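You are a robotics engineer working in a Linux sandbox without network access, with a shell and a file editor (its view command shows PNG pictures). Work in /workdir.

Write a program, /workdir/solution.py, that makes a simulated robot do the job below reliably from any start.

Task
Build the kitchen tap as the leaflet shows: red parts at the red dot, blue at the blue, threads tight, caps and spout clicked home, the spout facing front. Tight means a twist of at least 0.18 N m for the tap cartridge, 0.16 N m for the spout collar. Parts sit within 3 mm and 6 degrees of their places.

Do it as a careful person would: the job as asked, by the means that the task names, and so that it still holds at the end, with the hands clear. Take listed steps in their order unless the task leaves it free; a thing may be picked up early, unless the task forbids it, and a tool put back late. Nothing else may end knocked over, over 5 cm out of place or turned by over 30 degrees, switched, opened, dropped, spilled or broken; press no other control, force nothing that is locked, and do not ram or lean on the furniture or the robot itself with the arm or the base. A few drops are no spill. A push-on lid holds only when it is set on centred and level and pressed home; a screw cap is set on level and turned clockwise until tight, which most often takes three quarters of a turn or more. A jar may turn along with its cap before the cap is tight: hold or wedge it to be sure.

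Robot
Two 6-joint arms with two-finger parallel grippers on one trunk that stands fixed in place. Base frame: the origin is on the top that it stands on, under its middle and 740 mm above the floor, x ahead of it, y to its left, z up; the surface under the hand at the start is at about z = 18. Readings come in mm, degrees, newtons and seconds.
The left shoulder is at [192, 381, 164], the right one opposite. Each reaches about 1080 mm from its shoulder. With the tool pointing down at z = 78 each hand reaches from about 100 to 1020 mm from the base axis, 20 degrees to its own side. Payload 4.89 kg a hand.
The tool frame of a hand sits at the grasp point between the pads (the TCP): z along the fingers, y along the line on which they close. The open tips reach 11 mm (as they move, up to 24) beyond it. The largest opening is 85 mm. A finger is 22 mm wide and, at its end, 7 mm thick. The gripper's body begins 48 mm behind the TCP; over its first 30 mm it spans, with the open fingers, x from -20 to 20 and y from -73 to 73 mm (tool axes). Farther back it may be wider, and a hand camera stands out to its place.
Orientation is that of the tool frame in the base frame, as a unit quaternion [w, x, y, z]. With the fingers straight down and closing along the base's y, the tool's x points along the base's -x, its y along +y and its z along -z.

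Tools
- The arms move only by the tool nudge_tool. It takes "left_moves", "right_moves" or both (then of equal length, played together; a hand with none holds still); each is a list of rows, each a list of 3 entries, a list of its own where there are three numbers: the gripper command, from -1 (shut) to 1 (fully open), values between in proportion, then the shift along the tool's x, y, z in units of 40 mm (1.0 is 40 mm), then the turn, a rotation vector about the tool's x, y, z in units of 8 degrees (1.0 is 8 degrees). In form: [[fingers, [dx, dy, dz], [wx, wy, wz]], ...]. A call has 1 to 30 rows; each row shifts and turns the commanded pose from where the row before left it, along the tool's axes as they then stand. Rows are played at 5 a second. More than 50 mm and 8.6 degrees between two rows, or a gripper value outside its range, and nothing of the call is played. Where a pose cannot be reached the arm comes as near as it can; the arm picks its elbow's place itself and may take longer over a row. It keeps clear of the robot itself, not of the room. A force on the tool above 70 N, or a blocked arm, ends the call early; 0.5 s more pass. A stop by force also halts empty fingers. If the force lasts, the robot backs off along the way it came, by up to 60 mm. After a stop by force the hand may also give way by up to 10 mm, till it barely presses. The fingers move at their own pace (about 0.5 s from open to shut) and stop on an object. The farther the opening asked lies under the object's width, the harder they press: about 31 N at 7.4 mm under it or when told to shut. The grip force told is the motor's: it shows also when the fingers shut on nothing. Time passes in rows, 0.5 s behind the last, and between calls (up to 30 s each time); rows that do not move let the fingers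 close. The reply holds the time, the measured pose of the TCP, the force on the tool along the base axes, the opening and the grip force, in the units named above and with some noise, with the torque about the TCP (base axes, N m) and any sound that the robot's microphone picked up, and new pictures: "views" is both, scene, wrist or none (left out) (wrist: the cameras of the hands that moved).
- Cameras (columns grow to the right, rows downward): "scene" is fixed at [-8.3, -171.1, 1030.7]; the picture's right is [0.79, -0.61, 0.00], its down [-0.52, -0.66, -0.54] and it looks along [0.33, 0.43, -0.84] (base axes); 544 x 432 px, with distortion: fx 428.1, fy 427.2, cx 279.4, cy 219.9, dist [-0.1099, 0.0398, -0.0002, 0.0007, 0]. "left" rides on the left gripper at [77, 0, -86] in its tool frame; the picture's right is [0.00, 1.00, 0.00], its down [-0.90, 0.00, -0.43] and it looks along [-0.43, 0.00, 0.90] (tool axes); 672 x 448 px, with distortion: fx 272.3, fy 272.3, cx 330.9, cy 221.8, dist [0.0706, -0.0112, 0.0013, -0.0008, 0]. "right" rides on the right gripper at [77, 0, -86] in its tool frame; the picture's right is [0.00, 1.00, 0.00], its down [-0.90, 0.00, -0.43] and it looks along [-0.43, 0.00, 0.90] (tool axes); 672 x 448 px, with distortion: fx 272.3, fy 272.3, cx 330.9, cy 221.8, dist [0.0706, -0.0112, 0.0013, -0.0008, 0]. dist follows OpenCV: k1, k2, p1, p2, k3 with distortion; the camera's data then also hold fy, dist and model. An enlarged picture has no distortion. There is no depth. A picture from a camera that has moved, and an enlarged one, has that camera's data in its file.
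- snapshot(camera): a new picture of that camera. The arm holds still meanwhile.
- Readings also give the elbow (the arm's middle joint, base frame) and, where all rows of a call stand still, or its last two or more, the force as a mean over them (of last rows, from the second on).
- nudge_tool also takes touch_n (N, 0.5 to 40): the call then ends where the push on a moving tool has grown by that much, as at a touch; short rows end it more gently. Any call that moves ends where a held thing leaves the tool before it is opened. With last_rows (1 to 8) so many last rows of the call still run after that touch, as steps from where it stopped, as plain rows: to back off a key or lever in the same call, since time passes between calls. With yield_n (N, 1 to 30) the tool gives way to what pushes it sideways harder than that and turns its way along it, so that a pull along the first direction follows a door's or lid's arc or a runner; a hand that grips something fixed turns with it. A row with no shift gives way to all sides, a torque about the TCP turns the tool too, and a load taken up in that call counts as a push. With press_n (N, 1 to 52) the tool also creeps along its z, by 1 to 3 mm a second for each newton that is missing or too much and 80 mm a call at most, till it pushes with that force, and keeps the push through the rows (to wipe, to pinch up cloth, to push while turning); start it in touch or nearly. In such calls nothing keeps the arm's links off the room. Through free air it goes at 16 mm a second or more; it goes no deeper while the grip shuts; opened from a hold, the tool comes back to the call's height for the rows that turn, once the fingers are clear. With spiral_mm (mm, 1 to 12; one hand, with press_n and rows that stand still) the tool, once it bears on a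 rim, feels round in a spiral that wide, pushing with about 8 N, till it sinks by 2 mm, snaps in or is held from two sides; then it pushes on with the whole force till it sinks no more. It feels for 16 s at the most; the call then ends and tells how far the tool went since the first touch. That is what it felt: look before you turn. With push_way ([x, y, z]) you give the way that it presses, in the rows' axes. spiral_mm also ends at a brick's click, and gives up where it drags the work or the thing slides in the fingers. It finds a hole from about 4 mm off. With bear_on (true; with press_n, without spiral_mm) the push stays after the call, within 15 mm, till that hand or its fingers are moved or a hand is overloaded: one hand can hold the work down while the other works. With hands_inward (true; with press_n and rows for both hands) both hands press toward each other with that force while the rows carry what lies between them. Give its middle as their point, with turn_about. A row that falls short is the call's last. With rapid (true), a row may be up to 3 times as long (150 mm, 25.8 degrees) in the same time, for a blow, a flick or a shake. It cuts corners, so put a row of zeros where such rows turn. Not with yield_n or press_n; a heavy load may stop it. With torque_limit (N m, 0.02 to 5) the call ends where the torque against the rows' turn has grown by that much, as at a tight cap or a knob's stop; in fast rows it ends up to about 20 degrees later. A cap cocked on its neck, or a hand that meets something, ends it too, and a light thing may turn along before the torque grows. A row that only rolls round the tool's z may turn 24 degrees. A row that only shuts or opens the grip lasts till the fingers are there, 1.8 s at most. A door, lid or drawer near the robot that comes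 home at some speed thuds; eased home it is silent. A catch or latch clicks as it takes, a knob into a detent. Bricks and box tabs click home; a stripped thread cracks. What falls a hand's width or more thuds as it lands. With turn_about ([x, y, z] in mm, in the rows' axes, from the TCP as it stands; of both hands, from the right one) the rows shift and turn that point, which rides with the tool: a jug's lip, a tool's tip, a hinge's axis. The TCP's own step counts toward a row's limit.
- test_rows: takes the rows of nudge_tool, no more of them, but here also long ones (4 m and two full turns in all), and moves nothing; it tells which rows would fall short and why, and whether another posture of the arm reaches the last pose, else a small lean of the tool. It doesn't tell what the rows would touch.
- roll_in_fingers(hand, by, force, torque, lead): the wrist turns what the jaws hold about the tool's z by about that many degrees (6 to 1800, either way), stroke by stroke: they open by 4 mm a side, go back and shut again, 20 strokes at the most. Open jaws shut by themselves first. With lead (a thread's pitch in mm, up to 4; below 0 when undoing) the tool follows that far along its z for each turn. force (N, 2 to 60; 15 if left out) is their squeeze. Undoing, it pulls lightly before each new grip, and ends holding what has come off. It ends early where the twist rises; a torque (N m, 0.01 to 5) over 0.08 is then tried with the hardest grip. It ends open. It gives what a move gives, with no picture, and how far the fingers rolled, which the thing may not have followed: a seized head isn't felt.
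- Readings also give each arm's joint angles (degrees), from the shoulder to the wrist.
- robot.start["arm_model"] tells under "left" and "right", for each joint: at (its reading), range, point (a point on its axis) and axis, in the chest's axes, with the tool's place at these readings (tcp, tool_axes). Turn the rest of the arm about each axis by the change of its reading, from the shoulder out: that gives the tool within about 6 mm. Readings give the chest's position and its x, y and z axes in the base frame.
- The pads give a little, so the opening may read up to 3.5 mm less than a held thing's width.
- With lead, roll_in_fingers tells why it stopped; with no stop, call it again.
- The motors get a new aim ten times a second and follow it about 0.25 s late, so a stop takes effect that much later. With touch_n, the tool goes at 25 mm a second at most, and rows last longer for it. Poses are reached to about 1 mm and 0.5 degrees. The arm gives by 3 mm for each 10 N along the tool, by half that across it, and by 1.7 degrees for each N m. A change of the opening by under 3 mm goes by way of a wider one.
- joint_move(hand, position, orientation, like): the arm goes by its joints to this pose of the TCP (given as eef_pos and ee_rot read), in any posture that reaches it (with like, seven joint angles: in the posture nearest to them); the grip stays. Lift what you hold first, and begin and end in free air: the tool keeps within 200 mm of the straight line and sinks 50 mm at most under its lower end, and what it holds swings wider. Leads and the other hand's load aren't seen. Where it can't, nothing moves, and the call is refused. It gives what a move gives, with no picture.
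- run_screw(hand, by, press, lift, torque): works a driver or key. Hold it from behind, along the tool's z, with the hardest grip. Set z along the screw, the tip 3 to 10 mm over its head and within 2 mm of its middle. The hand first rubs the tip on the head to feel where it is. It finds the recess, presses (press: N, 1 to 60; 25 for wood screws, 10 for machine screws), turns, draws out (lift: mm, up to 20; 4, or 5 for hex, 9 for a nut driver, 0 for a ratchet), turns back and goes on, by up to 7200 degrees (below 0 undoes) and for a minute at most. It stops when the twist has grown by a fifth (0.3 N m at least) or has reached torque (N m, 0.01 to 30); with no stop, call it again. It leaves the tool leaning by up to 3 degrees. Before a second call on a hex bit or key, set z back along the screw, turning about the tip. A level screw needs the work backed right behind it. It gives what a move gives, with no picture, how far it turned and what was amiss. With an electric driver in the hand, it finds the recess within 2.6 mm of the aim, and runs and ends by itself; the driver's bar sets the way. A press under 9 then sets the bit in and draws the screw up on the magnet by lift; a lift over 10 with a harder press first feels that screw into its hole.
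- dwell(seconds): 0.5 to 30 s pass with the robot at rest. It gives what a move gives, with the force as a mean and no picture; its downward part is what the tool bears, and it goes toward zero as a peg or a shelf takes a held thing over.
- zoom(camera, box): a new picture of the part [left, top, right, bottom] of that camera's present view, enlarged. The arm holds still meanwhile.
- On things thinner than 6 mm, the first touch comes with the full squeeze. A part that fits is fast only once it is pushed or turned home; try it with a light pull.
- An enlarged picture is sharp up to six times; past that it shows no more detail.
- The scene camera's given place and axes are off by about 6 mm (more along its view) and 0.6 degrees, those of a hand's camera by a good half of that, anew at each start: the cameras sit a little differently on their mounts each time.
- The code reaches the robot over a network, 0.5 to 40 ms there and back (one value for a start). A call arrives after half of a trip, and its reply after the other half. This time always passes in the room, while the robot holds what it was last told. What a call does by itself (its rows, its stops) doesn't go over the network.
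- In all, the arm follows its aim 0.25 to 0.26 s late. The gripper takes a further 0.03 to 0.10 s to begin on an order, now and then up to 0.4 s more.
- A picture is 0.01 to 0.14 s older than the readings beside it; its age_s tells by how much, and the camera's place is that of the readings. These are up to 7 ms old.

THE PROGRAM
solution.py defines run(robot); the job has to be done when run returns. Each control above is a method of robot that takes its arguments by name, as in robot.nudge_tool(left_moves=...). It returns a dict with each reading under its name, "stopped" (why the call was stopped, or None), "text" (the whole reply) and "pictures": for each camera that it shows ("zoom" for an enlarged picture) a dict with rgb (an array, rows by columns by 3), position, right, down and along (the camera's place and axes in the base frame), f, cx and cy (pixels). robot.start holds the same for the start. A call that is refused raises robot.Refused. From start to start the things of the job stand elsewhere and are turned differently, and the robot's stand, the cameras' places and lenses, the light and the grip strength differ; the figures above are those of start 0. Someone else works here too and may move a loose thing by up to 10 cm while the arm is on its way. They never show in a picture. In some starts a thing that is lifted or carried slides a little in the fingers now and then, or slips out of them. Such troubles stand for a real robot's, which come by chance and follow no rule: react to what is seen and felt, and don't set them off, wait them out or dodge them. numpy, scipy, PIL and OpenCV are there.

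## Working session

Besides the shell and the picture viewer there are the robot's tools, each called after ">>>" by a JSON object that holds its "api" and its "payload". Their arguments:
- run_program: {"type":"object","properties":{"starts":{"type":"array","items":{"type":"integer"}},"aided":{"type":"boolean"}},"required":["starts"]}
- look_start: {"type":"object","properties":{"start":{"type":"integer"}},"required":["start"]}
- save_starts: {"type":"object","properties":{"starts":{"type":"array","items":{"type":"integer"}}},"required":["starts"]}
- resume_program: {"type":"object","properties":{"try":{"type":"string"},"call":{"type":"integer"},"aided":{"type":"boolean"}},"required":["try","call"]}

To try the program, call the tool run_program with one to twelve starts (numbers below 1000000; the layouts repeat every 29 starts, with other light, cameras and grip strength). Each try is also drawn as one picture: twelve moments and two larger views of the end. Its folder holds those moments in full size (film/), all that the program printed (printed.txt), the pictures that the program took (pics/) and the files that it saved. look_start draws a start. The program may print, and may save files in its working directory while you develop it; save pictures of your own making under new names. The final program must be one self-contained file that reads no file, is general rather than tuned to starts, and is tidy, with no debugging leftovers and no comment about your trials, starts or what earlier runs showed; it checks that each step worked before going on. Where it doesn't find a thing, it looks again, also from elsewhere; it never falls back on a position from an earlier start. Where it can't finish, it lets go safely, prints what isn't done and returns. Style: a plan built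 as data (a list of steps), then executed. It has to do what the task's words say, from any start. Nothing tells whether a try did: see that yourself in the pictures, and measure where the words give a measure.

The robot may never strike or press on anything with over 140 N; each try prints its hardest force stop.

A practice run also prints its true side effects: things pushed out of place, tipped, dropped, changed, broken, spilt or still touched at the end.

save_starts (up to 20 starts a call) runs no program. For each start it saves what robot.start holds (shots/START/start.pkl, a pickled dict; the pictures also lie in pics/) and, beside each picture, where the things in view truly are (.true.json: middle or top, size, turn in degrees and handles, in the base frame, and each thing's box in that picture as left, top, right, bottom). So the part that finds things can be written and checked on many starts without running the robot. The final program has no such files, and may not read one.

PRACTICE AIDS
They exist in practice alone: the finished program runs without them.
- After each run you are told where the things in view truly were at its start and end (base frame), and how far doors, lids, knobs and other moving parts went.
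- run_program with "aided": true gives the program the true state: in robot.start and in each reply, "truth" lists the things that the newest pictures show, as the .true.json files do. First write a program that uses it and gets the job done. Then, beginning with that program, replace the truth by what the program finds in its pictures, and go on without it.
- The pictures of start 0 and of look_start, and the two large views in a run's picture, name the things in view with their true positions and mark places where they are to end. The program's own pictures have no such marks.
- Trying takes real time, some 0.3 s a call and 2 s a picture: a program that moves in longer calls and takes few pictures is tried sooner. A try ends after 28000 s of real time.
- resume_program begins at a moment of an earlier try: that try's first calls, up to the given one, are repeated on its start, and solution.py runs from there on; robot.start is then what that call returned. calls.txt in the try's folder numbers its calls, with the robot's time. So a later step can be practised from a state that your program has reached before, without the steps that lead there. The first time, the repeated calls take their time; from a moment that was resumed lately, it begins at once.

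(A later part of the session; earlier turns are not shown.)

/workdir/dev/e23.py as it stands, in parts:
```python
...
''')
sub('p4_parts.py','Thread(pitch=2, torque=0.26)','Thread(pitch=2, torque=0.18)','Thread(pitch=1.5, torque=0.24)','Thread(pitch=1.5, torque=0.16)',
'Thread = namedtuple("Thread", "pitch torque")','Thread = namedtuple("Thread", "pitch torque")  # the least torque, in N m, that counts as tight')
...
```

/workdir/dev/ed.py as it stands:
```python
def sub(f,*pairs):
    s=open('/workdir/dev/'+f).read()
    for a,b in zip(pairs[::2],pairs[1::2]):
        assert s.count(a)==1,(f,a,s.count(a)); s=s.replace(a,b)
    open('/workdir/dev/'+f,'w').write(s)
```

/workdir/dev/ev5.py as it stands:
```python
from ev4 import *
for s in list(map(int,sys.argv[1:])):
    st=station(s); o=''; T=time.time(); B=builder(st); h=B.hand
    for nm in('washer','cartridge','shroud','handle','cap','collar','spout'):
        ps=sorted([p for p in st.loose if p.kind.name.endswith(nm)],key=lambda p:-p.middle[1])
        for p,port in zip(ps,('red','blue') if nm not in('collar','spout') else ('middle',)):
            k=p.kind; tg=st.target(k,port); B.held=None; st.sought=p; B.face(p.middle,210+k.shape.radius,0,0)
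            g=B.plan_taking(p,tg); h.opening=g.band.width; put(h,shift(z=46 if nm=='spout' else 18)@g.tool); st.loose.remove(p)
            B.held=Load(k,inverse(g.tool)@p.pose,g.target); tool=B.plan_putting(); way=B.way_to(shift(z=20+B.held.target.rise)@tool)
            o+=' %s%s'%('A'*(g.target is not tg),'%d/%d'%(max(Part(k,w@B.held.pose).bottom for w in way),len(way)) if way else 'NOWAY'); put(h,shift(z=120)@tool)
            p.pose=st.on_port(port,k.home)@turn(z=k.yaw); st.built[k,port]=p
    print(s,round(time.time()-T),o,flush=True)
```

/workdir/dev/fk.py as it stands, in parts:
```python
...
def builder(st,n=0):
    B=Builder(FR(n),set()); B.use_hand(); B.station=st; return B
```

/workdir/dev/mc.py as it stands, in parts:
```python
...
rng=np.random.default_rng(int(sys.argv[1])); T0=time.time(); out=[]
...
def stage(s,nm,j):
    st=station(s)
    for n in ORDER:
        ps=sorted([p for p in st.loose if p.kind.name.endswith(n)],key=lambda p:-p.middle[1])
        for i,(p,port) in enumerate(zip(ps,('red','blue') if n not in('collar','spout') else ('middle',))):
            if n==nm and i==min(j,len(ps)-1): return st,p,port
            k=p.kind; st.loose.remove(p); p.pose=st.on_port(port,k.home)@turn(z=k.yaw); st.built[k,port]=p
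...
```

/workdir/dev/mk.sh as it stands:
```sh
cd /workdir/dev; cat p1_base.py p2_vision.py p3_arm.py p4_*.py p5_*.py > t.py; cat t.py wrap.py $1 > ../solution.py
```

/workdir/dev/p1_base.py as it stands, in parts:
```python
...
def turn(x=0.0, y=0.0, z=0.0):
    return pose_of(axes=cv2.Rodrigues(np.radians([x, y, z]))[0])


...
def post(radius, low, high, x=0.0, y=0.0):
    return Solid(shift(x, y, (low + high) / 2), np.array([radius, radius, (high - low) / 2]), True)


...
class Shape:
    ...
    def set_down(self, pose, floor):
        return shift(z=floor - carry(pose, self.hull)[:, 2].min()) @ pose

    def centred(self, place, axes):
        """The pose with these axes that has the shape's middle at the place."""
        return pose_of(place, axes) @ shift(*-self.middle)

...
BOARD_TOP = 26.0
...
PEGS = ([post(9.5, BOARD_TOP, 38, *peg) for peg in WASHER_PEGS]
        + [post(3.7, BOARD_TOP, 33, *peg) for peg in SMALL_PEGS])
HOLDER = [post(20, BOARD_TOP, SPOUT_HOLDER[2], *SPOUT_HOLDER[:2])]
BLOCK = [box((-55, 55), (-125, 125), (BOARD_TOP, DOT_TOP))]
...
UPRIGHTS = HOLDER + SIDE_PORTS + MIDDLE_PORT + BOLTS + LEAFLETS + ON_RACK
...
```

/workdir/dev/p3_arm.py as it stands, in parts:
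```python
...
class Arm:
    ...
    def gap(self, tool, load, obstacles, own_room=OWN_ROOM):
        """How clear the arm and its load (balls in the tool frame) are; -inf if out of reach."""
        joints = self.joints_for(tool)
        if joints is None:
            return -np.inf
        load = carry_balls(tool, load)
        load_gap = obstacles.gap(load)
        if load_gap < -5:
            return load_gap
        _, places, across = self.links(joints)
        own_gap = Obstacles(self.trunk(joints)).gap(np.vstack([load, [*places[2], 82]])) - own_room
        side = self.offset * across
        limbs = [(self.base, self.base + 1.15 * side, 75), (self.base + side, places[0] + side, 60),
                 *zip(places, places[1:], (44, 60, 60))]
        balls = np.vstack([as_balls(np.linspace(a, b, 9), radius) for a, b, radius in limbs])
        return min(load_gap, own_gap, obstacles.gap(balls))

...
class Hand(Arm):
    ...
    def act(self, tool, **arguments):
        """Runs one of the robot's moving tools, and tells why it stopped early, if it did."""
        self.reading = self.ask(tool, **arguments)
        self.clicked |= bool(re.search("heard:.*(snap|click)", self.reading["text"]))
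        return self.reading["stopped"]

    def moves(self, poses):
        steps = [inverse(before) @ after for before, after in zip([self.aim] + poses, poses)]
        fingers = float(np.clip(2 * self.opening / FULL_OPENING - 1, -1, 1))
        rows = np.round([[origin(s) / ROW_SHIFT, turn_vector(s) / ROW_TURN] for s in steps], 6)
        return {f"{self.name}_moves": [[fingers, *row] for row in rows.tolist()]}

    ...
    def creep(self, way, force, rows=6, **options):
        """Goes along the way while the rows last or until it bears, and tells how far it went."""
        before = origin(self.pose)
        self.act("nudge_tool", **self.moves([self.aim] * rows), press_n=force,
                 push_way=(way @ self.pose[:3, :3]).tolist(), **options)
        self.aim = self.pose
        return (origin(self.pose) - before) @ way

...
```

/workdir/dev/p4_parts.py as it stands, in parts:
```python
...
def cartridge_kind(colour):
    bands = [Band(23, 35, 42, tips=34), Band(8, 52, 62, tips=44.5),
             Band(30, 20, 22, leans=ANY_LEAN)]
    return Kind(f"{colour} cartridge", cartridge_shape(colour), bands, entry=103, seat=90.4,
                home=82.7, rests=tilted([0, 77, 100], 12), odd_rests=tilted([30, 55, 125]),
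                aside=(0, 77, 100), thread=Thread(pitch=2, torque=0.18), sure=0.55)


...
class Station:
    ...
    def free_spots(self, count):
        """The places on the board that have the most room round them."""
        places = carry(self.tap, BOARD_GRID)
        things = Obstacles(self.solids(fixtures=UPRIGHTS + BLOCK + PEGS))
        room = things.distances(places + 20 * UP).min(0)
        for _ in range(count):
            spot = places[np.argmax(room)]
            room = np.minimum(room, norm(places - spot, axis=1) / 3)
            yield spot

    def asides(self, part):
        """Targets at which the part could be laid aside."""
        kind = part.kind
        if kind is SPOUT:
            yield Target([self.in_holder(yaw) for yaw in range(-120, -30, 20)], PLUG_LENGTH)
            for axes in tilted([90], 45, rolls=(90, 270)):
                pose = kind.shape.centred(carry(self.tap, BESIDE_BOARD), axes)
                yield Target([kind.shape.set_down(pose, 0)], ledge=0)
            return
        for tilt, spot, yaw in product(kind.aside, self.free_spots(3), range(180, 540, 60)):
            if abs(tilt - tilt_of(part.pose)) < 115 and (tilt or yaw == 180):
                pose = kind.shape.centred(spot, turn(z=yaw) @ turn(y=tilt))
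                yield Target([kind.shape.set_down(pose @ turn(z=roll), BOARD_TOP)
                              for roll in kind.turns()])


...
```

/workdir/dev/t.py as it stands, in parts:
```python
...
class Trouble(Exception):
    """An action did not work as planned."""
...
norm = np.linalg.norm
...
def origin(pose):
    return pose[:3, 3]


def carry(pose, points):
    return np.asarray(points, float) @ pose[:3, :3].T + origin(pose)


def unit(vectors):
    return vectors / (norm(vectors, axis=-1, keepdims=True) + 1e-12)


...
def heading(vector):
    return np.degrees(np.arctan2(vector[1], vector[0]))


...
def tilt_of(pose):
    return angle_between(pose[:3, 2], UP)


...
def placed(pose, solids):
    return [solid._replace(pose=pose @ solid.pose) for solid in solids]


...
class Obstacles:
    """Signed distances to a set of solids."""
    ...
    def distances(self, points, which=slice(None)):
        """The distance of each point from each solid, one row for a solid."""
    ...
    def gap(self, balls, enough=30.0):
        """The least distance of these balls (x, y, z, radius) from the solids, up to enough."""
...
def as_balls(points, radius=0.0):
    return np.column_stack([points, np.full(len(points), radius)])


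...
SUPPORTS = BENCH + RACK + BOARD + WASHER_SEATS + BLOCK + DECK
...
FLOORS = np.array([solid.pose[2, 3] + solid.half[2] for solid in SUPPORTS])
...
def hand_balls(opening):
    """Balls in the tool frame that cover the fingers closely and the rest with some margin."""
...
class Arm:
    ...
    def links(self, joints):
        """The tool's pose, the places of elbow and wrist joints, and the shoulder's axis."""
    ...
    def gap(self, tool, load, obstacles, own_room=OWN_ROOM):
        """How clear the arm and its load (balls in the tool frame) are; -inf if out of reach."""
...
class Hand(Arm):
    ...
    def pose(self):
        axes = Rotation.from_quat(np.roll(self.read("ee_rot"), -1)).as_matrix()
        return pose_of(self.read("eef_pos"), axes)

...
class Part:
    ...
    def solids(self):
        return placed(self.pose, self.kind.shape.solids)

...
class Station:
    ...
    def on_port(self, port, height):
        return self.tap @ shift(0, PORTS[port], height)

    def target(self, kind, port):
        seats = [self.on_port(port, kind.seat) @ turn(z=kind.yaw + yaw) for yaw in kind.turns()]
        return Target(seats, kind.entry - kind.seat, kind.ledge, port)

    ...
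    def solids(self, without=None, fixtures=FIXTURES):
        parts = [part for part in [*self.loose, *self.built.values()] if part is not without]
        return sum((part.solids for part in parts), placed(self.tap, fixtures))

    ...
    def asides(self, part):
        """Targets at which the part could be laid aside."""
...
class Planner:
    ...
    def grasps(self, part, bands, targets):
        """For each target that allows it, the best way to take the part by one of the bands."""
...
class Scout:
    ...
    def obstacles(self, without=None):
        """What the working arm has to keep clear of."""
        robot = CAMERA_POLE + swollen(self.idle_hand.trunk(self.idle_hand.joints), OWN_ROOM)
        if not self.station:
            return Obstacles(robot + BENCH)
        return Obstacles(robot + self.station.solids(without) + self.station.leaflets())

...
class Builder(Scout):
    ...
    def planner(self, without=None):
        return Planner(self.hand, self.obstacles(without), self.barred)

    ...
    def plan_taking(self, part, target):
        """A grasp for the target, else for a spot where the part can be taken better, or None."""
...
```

View /workdir/dev/v.png

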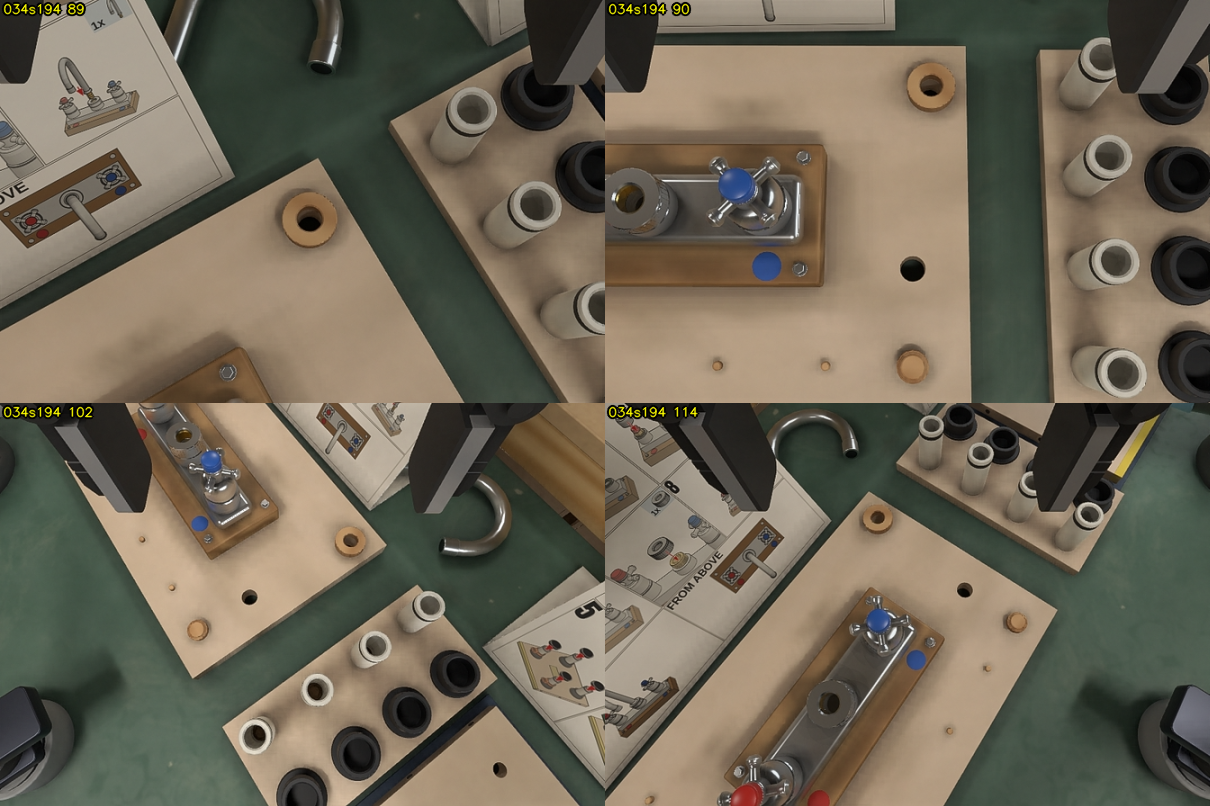

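```bash
cd /workdir; awk '/== fit the blue cartridge/{f=1} /== fit the shroud/{f=0} f' runs/034_start200/log.txt | grep -E 'study|over|pressed|spiral|TROUB|in hand' | cut -c1-150 | tail -17; for r in 033_start171 033_start173; do awk '/== fit the blue cartridge/{f=1} /== fit the shroud/{f=0} f' runs/$r/log.txt | grep -E 'study|over|grasp' | cut -c1-150; done; cd dev; cat > g6.py <<'E'
from mc import *
def table(st,p,port):
    B=builder(st); k=p.kind; tg=st.target(k,port); st.sought=p; pl=B.planner(without=p); fit_=[b for b in k.bands if b.tips is not None]
    d=lambda pose:[round(g.cost) for g in pl.grasps(Part(k,pose),fit_,[tg])]
    print('direct',d(p.pose),round(tilt_of(p.pose)),round(heading(p.pose[:3,2])))
    print([(round(tilt_of(q)),round(heading(q[:3,2])),*origin(q)[:2].round().astype(int).tolist(),round(g.cost),d(q)) for g in pl.grasps(p,k.bands,st.asides(p)) for q in g.target.seats[:1] if d(q)])
for s in (26,28):
    st,p,port=stage(s,'cartridge',1); table(st,p,port)
E
OMP_NUM_THREADS=1 python3 g6.py 0
```

```text
446 1054 p92 in hand blue cartridge 0.77 [-1.26,-0.38,-0.26] 0.79 [-0.35,0.12,-2.38] 0.80 [-0.51,0.04,-2.2] 1.11
448 1057 p92 over [-0.67,-0.15,3.12] 25.49
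450 1060 p92 pressed -1.13 False [0.2,0.0,-0.3]
461 1076 p95 study blue cartridge 0.81 100.48 [299.4,437.32,37.22] 100.47
475 1117 p97 in hand blue cartridge 0.81 [-0.68,-0.29,-0.06] 0.81 [-0.2,-0.02,-1.43] 0.83 [-0.42,-0.24,-0.75] 0.83
477 1119 p97 over [-0.03,0.02,2.86] 23.18
479 1123 p97 pressed 0.33 False [0.9,0.4,0.8]
490 1137 p100 study blue cartridge 0.84 100.19 [440.54,221.22,37.68] 100.34
506 1172 p102 in hand blue cartridge 0.85 [0.2,-0.17,-0.39] 0.84 [-0.06,-0.11,-0.38] 0.85 [0.29,-0.16,-0.42] 0.48
508 1175 p102 over [0.03,-0.05,15.91] 80.02
510 1179 p102 pressed 3.30 False [-0.6,-0.1,-0.5]
512 1181 p102 spiral 5.10 False [-0.1,-0.9,-0.5]
512 1181 p102 TROUBLE it stopped short of its seat
517 1189 p103 in hand blue cartridge 0.85 [0.02,0.02,-0.06] 0.81 [-0.07,0.02,0.3] 0.86 [0.72,-0.02,0.21] 0.13
520 1195 p104 in hand blue cartridge 0.83 [0.09,0.06,-0.22] 0.83 [0.03,-0.04,-0.14] 0.83 [0.01,0.01,-0.25] 0.28
522 1197 p104 over [-0.39,0.03,15.62] 80.61
525 1204 p104 pressed -0.22 False [-1.0,-0.1,6.0]
141 340 p28 grasp 50.24 30 43.00 7.69 80.00 False
144 352 p29 grasp 49.52 30 43.00 7.48 80.00 False
158 378 p30 over [0.19,-0.31,3.18] 79.04
171 400 p33 study blue cartridge 0.35 91.34 [306.01,433.52,39.37] 96.33
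188 447 p40 study blue cartridge 0.71 86.39 [306.5,402.75,41.22] 86.50
188 447 p40 grasp 59.90 8 21.00 6.61 80.00 True
191 455 p41 grasp 57.57 8 21.00 6.23 80.00 True
205 476 p42 over [0.03,-0.02,15.48] 79.56
134 330 p28 grasp 44.07 30 43.00 0.04 75.00 False
137 347 p29 grasp 38.80 30 43.00 0.14 72.00 False
151 380 p30 over [-0.18,0.27,2.96] 70.89
164 402 p33 study blue cartridge 0.77 0.37 [288.19,620.61,64.25] 0.17
164 402 p33 grasp 17.34 23 36.00 0.00 0.00 True
167 410 p34 grasp 15.34 23 36.00 0.00 0.00 True
180 427 p35 over [0.13,0.29,15.5] 0.11
direct [] 78 -79
[(0, 0, 308, 440, 52, [17]), (77, 180, 345, 440, 12, [56]), (77, -120, 327, 472, 12, [51]), (77, -60, 289, 472, 15, [45]), (77, 0, 271, 440, 15, [42]), (77, 60, 289, 408, 14, [42]), (77, 120, 327, 408, 15, [45]), (77, 180, 485, 220, 25, [46]), (77, -120, 467, 252, 11, [44]), (77, -60, 429, 252, 15, [44]), (77, 0, 411, 220, 10, [47]), (77, 60, 429, 188, 15, [43]), (77, 120, 467, 188, 12, [44]), (77, 180, 465, 80, 38, [47]), (77, -120, 447, 112, 11, [64]), (77, -60, 409, 112, 10, [62]), (77, 0, 391, 80, 18, [52]), (77, 60, 409, 48, 48, [43]), (77, 120, 447, 48, 32, [46]), (100, -120, 327, 472, 19, [100]), (100, -60, 289, 472, 14, [76]), (100, 0, 271, 440, 13, [75]), (100, 60, 289, 408, 13, [75]), (100, 120, 327, 408, 21, [86]), (100, 180, 485, 220, 16, [77]), (100, -120, 467, 252, 15, [74]), (100, -60, 429, 252, 16, [75]), (100, 0, 411, 220, 13, [75]), (100, 60, 429, 188, 16, [75]), (100, 120, 467, 188, 15, [85]), (100, 180, 465, 80, 25, [74]), (100, 60, 409, 48, 30, [75]), (100, 120, 447, 48, 33, [81])]
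direct [] 74 -88
[(0, 0, 288, 620, 43, [17]), (77, 180, 345, 240, 13, [48]), (77, -120, 327, 272, 12, [44]), (77, -60, 289, 272, 11, [43]), (77, 0, 271, 240, 10, [44]), (77, 60, 289, 208, 11, [45]), (77, 120, 327, 208, 12, [51]), (77, 180, 325, 620, 12, [45]), (77, -120, 307, 652, 17, [50]), (77, -60, 269, 652, 12, [49]), (77, 0, 251, 620, 11, [43]), (77, 60, 269, 588, 10, [42]), (77, 120, 307, 588, 23, [43]), (77, 180, 485, 440, 23, [50]), (77, -120, 467, 472, 13, [45]), (77, -60, 429, 472, 16, [44]), (77, 0, 411, 440, 11, [48]), (77, 60, 429, 408, 15, [43]), (77, 120, 467, 408, 12, [45]), (100, 180, 345, 240, 17, [85]), (100, -120, 327, 272, 16, [77]), (100, -60, 289, 272, 15, [76]), (100, 0, 271, 240, 14, [75]), (100, 60, 289, 208, 15, [76]), (100, 120, 327, 208, 16, [86]), (100, 180, 325, 620, 16, [82]), (100, -120, 307, 652, 17, [95]), (100, -60, 269, 652, 16, [77]), (100, 0, 251, 620, 15, [75]), (100, 60, 269, 588, 14, [75]), (100, 120, 307, 588, 15, [75]), (100, 180, 485, 440, 17, [78]), (100, -120, 467, 472, 16, [83]), (100, -60, 429, 472, 19, [75]), (100, 0, 411, 440, 14, [76]), (100, 60, 429, 408, 19, [75]), (100, 120, 467, 408, 15, [84])]
```

```bash
cd /workdir/dev; sed -n '508,512p' ../runs/034_start200/trace.txt | cut -c1-420; cat > e24.py <<'E'
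from ed import sub
sub('p1_base.py','''HOLDER = [post(20''','''HOLES = [post(10, BOARD_TOP, 46, -40, y) for y in (-195, 195)]  # where nothing can be set down
HOLDER = [post(20''')
sub('p4_parts.py','fixtures=UPRIGHTS + BLOCK + PEGS)','fixtures=UPRIGHTS + BLOCK + PEGS + HOLES)','aside=(0, 77, 100)','aside=(0, 100)','self.free_spots(3)','self.free_spots(4)')
E
python3 e24.py; sh mk.sh; cat >> g6.py <<'E'
st,p,port=stage(26,'cartridge',1)
for yaw in range(0,360,60):
    p.pose=p.kind.shape.set_down(p.kind.shape.centred((315,402,40),turn(z=yaw)@turn(y=101.5)),26); table(st,p,port)
E
sed -i 's/if d(q)\])/if d(q)][:4])/' g6.py; OMP_NUM_THREADS=1 timeout 500 python3 g6.py 0
```

```text
508 1174.8 dwell {'seconds': 0.5} [327.6,155.1,155.9] [0.2,-0.1,-0.6] [-0.01,0.02,-0.01] 22.6 21.4 [53.3,40.6,0.0,150.6,264.9,141.7,13.0] []
509 1178.1 nudge_tool {'left_moves': 13, 'press_n': 6} [327.5,155.2,142.6] [0.3,-0.2,-0.5] [-0.01,0.02,-0.04] 22.6 21.6 [53.3,44.3,0.0,149.9,268.1,141.7,13.0] ['the left forearm leant on something, up to 80 N', 'hardest press of base, trunk or arm so far: 79 N', 'stopped in row 13 (left hand): the arm was blocked (forearm on something outside); the commanded pose is now the measured one']
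510 1179.1 nudge_tool {'left_moves': 6, 'press_n': 6} [327.2,155.4,143.2] [-0.6,-0.1,-0.5] [-0.03,-0.02,0.02] 22.6 21.7 [53.3,44.3,0.0,149.9,268.3,141.8,13.0] ['the left forearm leant on something, up to 71 N', 'hardest press of base, trunk or arm so far: 79 N', 'stopped in row 3 (left hand): the arm was blocked (forearm on something outside); the commanded pose is now the measured one']
511 1180.2 nudge_tool {'left_moves': 6, 'press_n': 6, 'spiral_mm': 3} [327.1,155.6,143.9] [0.2,0.2,-1.0] [-0.03,-0.03,-0.01] 22.6 21.5 [53.3,44.3,0.0,149.9,268.6,141.7,13.0] ['the left forearm leant on something, up to 72 N', 'hardest press of base, trunk or arm so far: 79 N', 'stopped in row 3 (left hand): the arm was blocked (forearm on something outside); the commanded pose is now the measured one']
512 1181.2 nudge_tool {'left_moves': 7, 'press_n': 6} [326.7,155.7,145.0] [-0.1,-0.9,-0.5] [0.01,0.02,-0.01] 22.6 21.1 [53.3,44.3,0.0,149.9,268.9,141.8,13.0] ['the left forearm leant on something, up to 77 N', 'hardest press of base, trunk or arm so far: 79 N', 'stopped in row 3 (left hand): the arm was blocked (forearm on something outside); the commanded pose is now the measured one']
```

```bash
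cd /workdir/dev; grep -c -E 'leant|hardest press' ../runs/0{17,2*,3*}_*/trace.txt | grep -v ':0'; cat > g7.py <<'E'
from mc import *
st,p,port=stage(26,'cartridge',1); B=builder(st); h=B.hand; st.loose.remove(p)
for J in ([53.3,40.6,150.6,264.9,141.7,13],[53.3,44.3,149.9,268.1,141.7,13.0]):
    T,pl,ac=h.links(np.array(J)); print(origin(T),T[:3,2],'\n',pl,ac,h.offset,h.link,h.hand); ob=B.obstacles()
    print('gap',h.gap(T,hand_balls(32),ob), [ob.gap(as_balls(np.linspace(a,b,9),0),200).round() for a,b in zip(pl,pl[1:])])
    print([(q.kind.name,Obstacles(q.solids).gap(as_balls(np.linspace(pl[0],pl[1],19),0),200).__round__()) for q in st.loose])
E
OMP_NUM_THREADS=1 python3 g7.py 0; sed -n '523,525p' ../runs/034_start200/trace.txt | cut -c1-200; grep -h ' over ' ../runs/03*/log.txt | awk '{print int($NF/10)*10}' | sort -n | uniq -c | tr '\n' ';'; ls ../runs/034_start200/film | head -20 | tr '\n' ' '
```

```text
../runs/017_start1/trace.txt:1
../runs/017_start10/trace.txt:1
../runs/017_start17/trace.txt:1
../runs/017_start2/trace.txt:1
../runs/017_start24/trace.txt:1
../runs/017_start28/trace.txt:1
../runs/017_start8/trace.txt:1
../runs/025_start16/trace.txt:30
../runs/034_start200/trace.txt:186
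[327.53 154.81 156.27] [ 0.98 -0.01 -0.17] 
 [[225.3  198.24 486.9 ]
 [179.79 259.29 102.34]
 [ 72.41 179.25 102.34]
 [ 89.19 156.74 198.37]] [-0.8 -0.6 -0. ] 133.92703886065823 100.05202000000003 242.02977770084334
gap 13.0 [np.float64(78.0), np.float64(78.0), np.float64(102.0)]
[('shroud', 200), ('handle', 200), ('shroud', 200), ('handle', 82), ('red cap', 88), ('blue cap', 200), ('collar', 200), ('spout', 200)]
[327.55 154.78 142.86] [ 0.99 -0.01 -0.17] 
 [[237.4  182.   468.38]
 [179.93 259.11  88.33]
 [ 72.55 179.07  88.33]
 [ 89.13 156.82 184.46]] [-0.8 -0.6 -0. ] 133.92703886065823 100.05202000000003 242.02977770084334
gap 4.895180565059206 [np.float64(65.0), np.float64(65.0), np.float64(88.0)]
[('shroud', 200), ('handle', 200), ('shroud', 200), ('handle', 72), ('red cap', 79), ('blue cap', 200), ('collar', 200), ('spout', 200)]
523 1200.2 nudge_tool {'left_moves': 12, 'press_n': 6} [337.2,137.3,142.3] [-0.2,-0.1,-0.2] [0.0,-0.01,0.01] 22.6 21.5 [57.1,25.0,0.0,109.2,64.5,151.8,162.2] ['hardest press of base, trunk or arm so f
524 1202.0 nudge_tool {'left_moves': 6, 'press_n': 6} [337.6,137.0,139.8] [1.6,-0.6,5.6] [0.11,-0.02,-0.01] 22.6 20.6 [57.1,25.4,0.0,109.2,64.5,151.9,162.6] ['hardest press of base, trunk or arm so fa
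525 1203.7 nudge_tool {'left_moves': 6, 'press_n': 6} [337.6,137.0,139.8] [-1.0,-0.1,6.0] [0.08,-0.06,0.0] 22.6 21.2 [57.1,25.4,0.0,109.2,64.5,151.9,162.6] ['hardest press of base, trunk or arm so far
    470 0;     57 10;     25 20;      6 30;      3 40;      7 70;      6 80;     10 90;      1 100;00_0s.png 01_42s.png 02_108s.png 03_137s.png 04_199s.png 05_395s.png 06_572s.png 07_805s.png 08_1111s.png 09_1349s.png 10_1580s.png 11_1844s.png 
```

```bash
cd /workdir/dev; export OMP_NUM_THREADS=1; grep -m2 -E 'leant|hardest press' ../runs/025_start16/trace.txt | cut -c1-330; cat > e25.py <<'E'
from ed import sub
sub('p3_arm.py','''        balls = np.vstack([as_balls(np.linspace(a, b, 9), radius) for a, b, radius in limbs])
''','''        limbs += [(a, a + 35 * unit(a - b), 60) for a, b in pairwise([*places[1:], origin(tool)])]
        balls = np.vstack([as_balls(np.linspace(a, b, 9), radius) for a, b, radius in limbs])
''','''        self.act("nudge_tool", **self.moves([self.aim] * rows), press_n=force,
                 push_way=(way @ self.pose[:3, :3]).tolist(), **options)
        self.aim = self.pose
''','''        stopped = self.act("nudge_tool", **self.moves([self.aim] * rows), press_n=force,
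                           push_way=(way @ self.pose[:3, :3]).tolist(), **options)
        self.aim = self.pose
        if "blocked" in (stopped or ""):
            raise Trouble(stopped)
''')
E
python3 e25.py; sh mk.sh; grep -h blocked ../runs/0[23]*/trace.txt | grep press_n | wc -l; (timeout 280 python3 ev5.py 26 1 2 10 11 6 13 21 4 8 > o1.txt &  timeout 280 python3 ev5.py 28 19 20 22 23 16 7 18 25 24 > o2.txt; wait); cat o1.txt o2.txt
```

```text
692 1515.6 nudge_tool {'left_moves': 30} [263.2,67.0,363.1] [-0.4,-0.2,0.7] [0.04,0.03,0.01] 85.4 0.0 [49.7,-5.2,0.0,91.4,74.0,104.5,131.9] ['the left upper arm leant on something, up to 7 N']
713 1567.8 nudge_tool {'left_moves': 17} [353.6,325.0,465.3] [-0.4,-0.2,0.5] [0.02,0.01,-0.01] 85.4 0.2 [-6.9,-17.3,0.0,84.3,54.5,91.0,-6.5] ['the left upper arm leant on something, up to 36 N', 'stopped in row 13 (left hand): the arm was blocked (upper arm on something outside); the commanded pose is now the measured one']
4
26 31  128/29 129/13 123/21 A241/40 182/11 181/11 179/12 184/12 182/12 179/11 161/14 163/26
1 22  129/13 130/13 133/29 130/19 182/11 182/11 185/12 186/12 182/11 181/12 133/11 177/39
2 24  129/13 130/13 156/38 123/15 185/12 179/10 185/15 183/12 179/12 181/14 132/10 177/39
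10 27  129/13 130/13 158/31 125/15 182/15 184/12 179/26 186/12 182/12 179/12 157/13 177/39
11 18  128/29 129/13 158/38 137/13 185/12 179/11 179/19 182/14 185/12 179/17 132/10 163/26
6 22  128/29 129/13 133/12 132/14 185/12 180/12 179/12 184/12 179/35 179/11 184/15 163/26
13 22  129/13 130/13 123/14 126/15 182/12 182/11 184/12 186/12 180/12 183/14 131/11 177/39
21 14  128/29 129/13 123/13 124/12 186/13 181/11 182/14 184/17 181/16 183/17 163/26
4 22  129/13 130/13 126/14 123/21 180/12 182/11 187/13 184/27 180/12 184/12 133/11 177/39
8 27  129/13 130/13 123/14 123/26 179/30 184/12 186/14 182/15 180/13 179/11 131/10 177/39
28 33  129/13 130/13 123/15 A202/32 181/12 182/12 187/13 188/13 180/27 183/11 180/17 177/39
19 17  128/29 129/13 158/28 133/15 181/30 180/28 180/14 180/16 181/16 160/13 163/26
20 19  128/27 129/13 124/14 198/31 181/11 181/11 186/32 181/12 184/12 179/12 179/17 164/26
22 21  138/11 129/13 187/28 127/16 185/12 181/11 182/16 188/13 299/34 180/11 187/18 163/26
23 22  128/29 129/13 158/38 128/13 179/10 179/12 183/24 188/16 182/12 179/11 160/13 163/26
16 20  128/27 129/13 128/15 124/18 179/11 179/12 180/12 180/18 184/12 182/12 129/11 164/26
7 18  128/27 129/13 123/13 128/15 182/12 180/11 180/12 184/12 189/18 179/18 161/13 164/26
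18 16  139/11 129/13 123/13 131/14 192/16 182/12 182/18 188/13 182/20 179/11 178/17 164/26
25 18  128/29 129/13 123/15 180/12 179/13 183/24 180/13 181/11 179/12 133/11 163/26
24 21  129/13 130/13 123/15 181/12 182/11 182/19 179/15 180/28 186/20 132/12 177/39
```

```bash
cd /workdir/dev; export OMP_NUM_THREADS=1; cat > mc4.py <<'E'
from mc import *
from collections import Counter
C=Counter()
while time.time()-T0<float(sys.argv[2]):
    s,j=rng.integers(29),rng.integers(2); st,p,port=stage(s,'cartridge',j); k=p.kind; m0=p.middle
    for _ in range(200):
        c=m0+(origin(st.on_port(port,0))-m0)*rng.uniform(0,.7)+np.r_[rng.normal(size=2)*35,0]
        fl=[f for f in FLOORS if abs(Obstacles(placed(st.tap,SUPPORTS)).distances(np.array([[*c[:2],f+2]])).min()-2)<.01]
        if not fl: continue
        p.pose=k.shape.set_down(k.shape.centred(c,turn(z=rng.uniform(0,360))@turn(y=rng.uniform(99.5,102))),fl[0])
        if Obstacles(st.solids(p)+RS).gap(as_balls(np.vstack([p.hull,p.middle])))>-.1: break
    else: continue
    B=builder(st); tg=st.target(k,port); st.sought=p; r=''; c0=p.middle; t0=time.time()
    for _ in range(4):
        g=B.plan_taking(p,tg)
        if not g: r+='NONE'; break
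        if g.target is tg: r+='ok'; break
        q=g.target.seats[0]; t=round(tilt_of(q)); r+=f'A{t} '
        p.pose=k.shape.set_down(k.shape.centred(carry(q,k.shape.middle),turn(z=heading(q[:3,2])+rng.normal()*8)@turn(y=t and rng.uniform(99.5,102.3))),26)
    C[r]+=1
    if r not in('ok','A0 ok'): print(s,port,r,c0.round(),'r',round(norm((c0-ARM.base)[:2])),round(time.time()-t0),'s',flush=True)
print(C)
E
(timeout 400 python3 mc4.py 41 300 > o1.txt & timeout 400 python3 mc4.py 42 300 > o2.txt; wait); cat o1.txt o2.txt
```

```text
4 blue A100 A0 ok [168. 223.  12.] r 224 18 s
4 blue A100 ok [272. 294.  38.] r 247 9 s
1 red A100 ok [139. 584.  12.] r 182 7 s
26 red A100 ok [149. 254.  12.] r 189 8 s
3 blue NONE [245. -30.  12.] r 486 10 s
16 blue NONE [179.  90.  12.] r 351 9 s
21 red A100 ok [373. 395.  38.] r 314 8 s
2 blue NONE [232. 179.  12.] r 296 7 s
6 red A100 ok [152. 294.  12.] r 156 7 s
1 red A100 ok [126. 570.  12.] r 163 6 s
26 red A100 ok [217. 359.  38.] r 169 7 s
6 blue NONE [175. 168.  12.] r 277 6 s
27 red A100 ok [365. 392.  38.] r 306 10 s
2 blue A100 ok [124. 136.  12.] r 292 9 s
27 blue A100 ok [155. 200.  12.] r 239 11 s
3 red A100 ok [239. 348.  38.] r 193 9 s
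5 blue NONE [169. 228.  12.] r 221 6 s
28 blue NONE [396. 225.  38.] r 389 9 s
0 red A100 ok [153. 290.  12.] r 160 7 s
Counter({'ok': 50, 'A100 ok': 12, 'A0 ok': 10, 'NONE': 6, 'A100 A0 ok': 1})
2 blue A100 ok [256. 270.  38.] r 247 9 s
28 blue NONE [354. 180.  12.] r 379 9 s
5 blue A100 A0 ok [152. 197.  12.] r 241 18 s
13 blue A100 A0 ok [242. 438.  38.] r 183 10 s
15 red A100 ok [138. 651.  12.] r 243 8 s
16 blue A100 ok [145. 105.  12.] r 326 13 s
16 blue A100 ok [176. 113.  12.] r 328 11 s
3 blue NONE [180.  58.  12.] r 382 9 s
3 red A100 ok [207. 292.  38.] r 195 9 s
1 blue A100 ok [399. 256.  38.] r 377 11 s
1 red A100 ok [108. 605.  12.] r 191 7 s
27 blue A100 ok [154. 240.  12.] r 203 9 s
27 red A100 ok [326. 456.  38.] r 268 9 s
24 red NONE [273. 561.  38.] r 255 9 s
9 red A100 ok [218. 280.  38.] r 211 8 s
26 red A100 ok [123. 204.  12.] r 225 7 s
18 blue A100 ok [259. 150.  38.] r 335 9 s
Counter({'ok': 47, 'A100 ok': 12, 'A0 ok': 11, 'NONE': 3, 'A100 A0 ok': 2})
```

```bash
cd /workdir/dev; ls; wc -l p*.py; sh mk.sh; python3 fin.py; wc -l final.py
```

```text
__pycache__
cal0.npy
cal0.py
cal1.py
calib.pkl
collect.py
d1.py
d10.py
d2.py
d3.py
d4.py
d5.py
d6.py
d7.py
d8.py
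d9.py
dat.py
e1.py
e1.txt
e10.py
e11.py
e12.py
e13.py
e14.py
e15.py
e16.py
e17.py
e18.py
e19.py
e2.py
e2.txt
e20.py
e21.py
e22.py
e23.py
e24.py
e25.py
e3.py
e3.txt
e4.py
e4.txt
e5.py
e6.py
e7.py
e8.py
e9.py
ed.py
ev.py
ev2.py
ev3.py
ev4.out
ev4.py
ev5.py
ex2.py
exhead.py
fin.py
final.py
fk.py
fr.py
g1.py
g2.py
g3.py
g4.py
g5.py
g6.py
g7.py
grid.py
hy.py
ih.py
ih0.pkl
ih1.pkl
ih2.py
ih3.py
ih4.py
ih5.py
layouts.pkl
lf.py
m0.png
m1.png
mc.py
mc1.pkl
mc2.pkl
mc2.py
mc3.py
mc31.pkl
mc32.pkl
mc4.py
mk.sh
mo.py
mont.py
o1.txt
o2.txt
old
old2
old3
old4
p1_base.py
p2_vision.py
p3_arm.py
p4_parts.py
p5_task.py
prof.py
rect.py
res.py
rh.out
rh.py
rz.py
show.py
show2.py
sp1.py
sp2.py
sp3.pkl
sp3.py
sp4.py
st.py
sv1.pkl
sv7.pkl
t.py
tab.py
torture.py
tr.py
v.png
v1.png
wrap.py
x_flat.py
x_res.py
x_short.py
x_torture.py
   438 p1_base.py
   285 p2_vision.py
   327 p3_arm.py
   348 p4_parts.py
   672 p5_task.py
    20 prof.py
  2090 total
lines 2044 long []
once ['run']
attrs never read set()
2044 final.py
```

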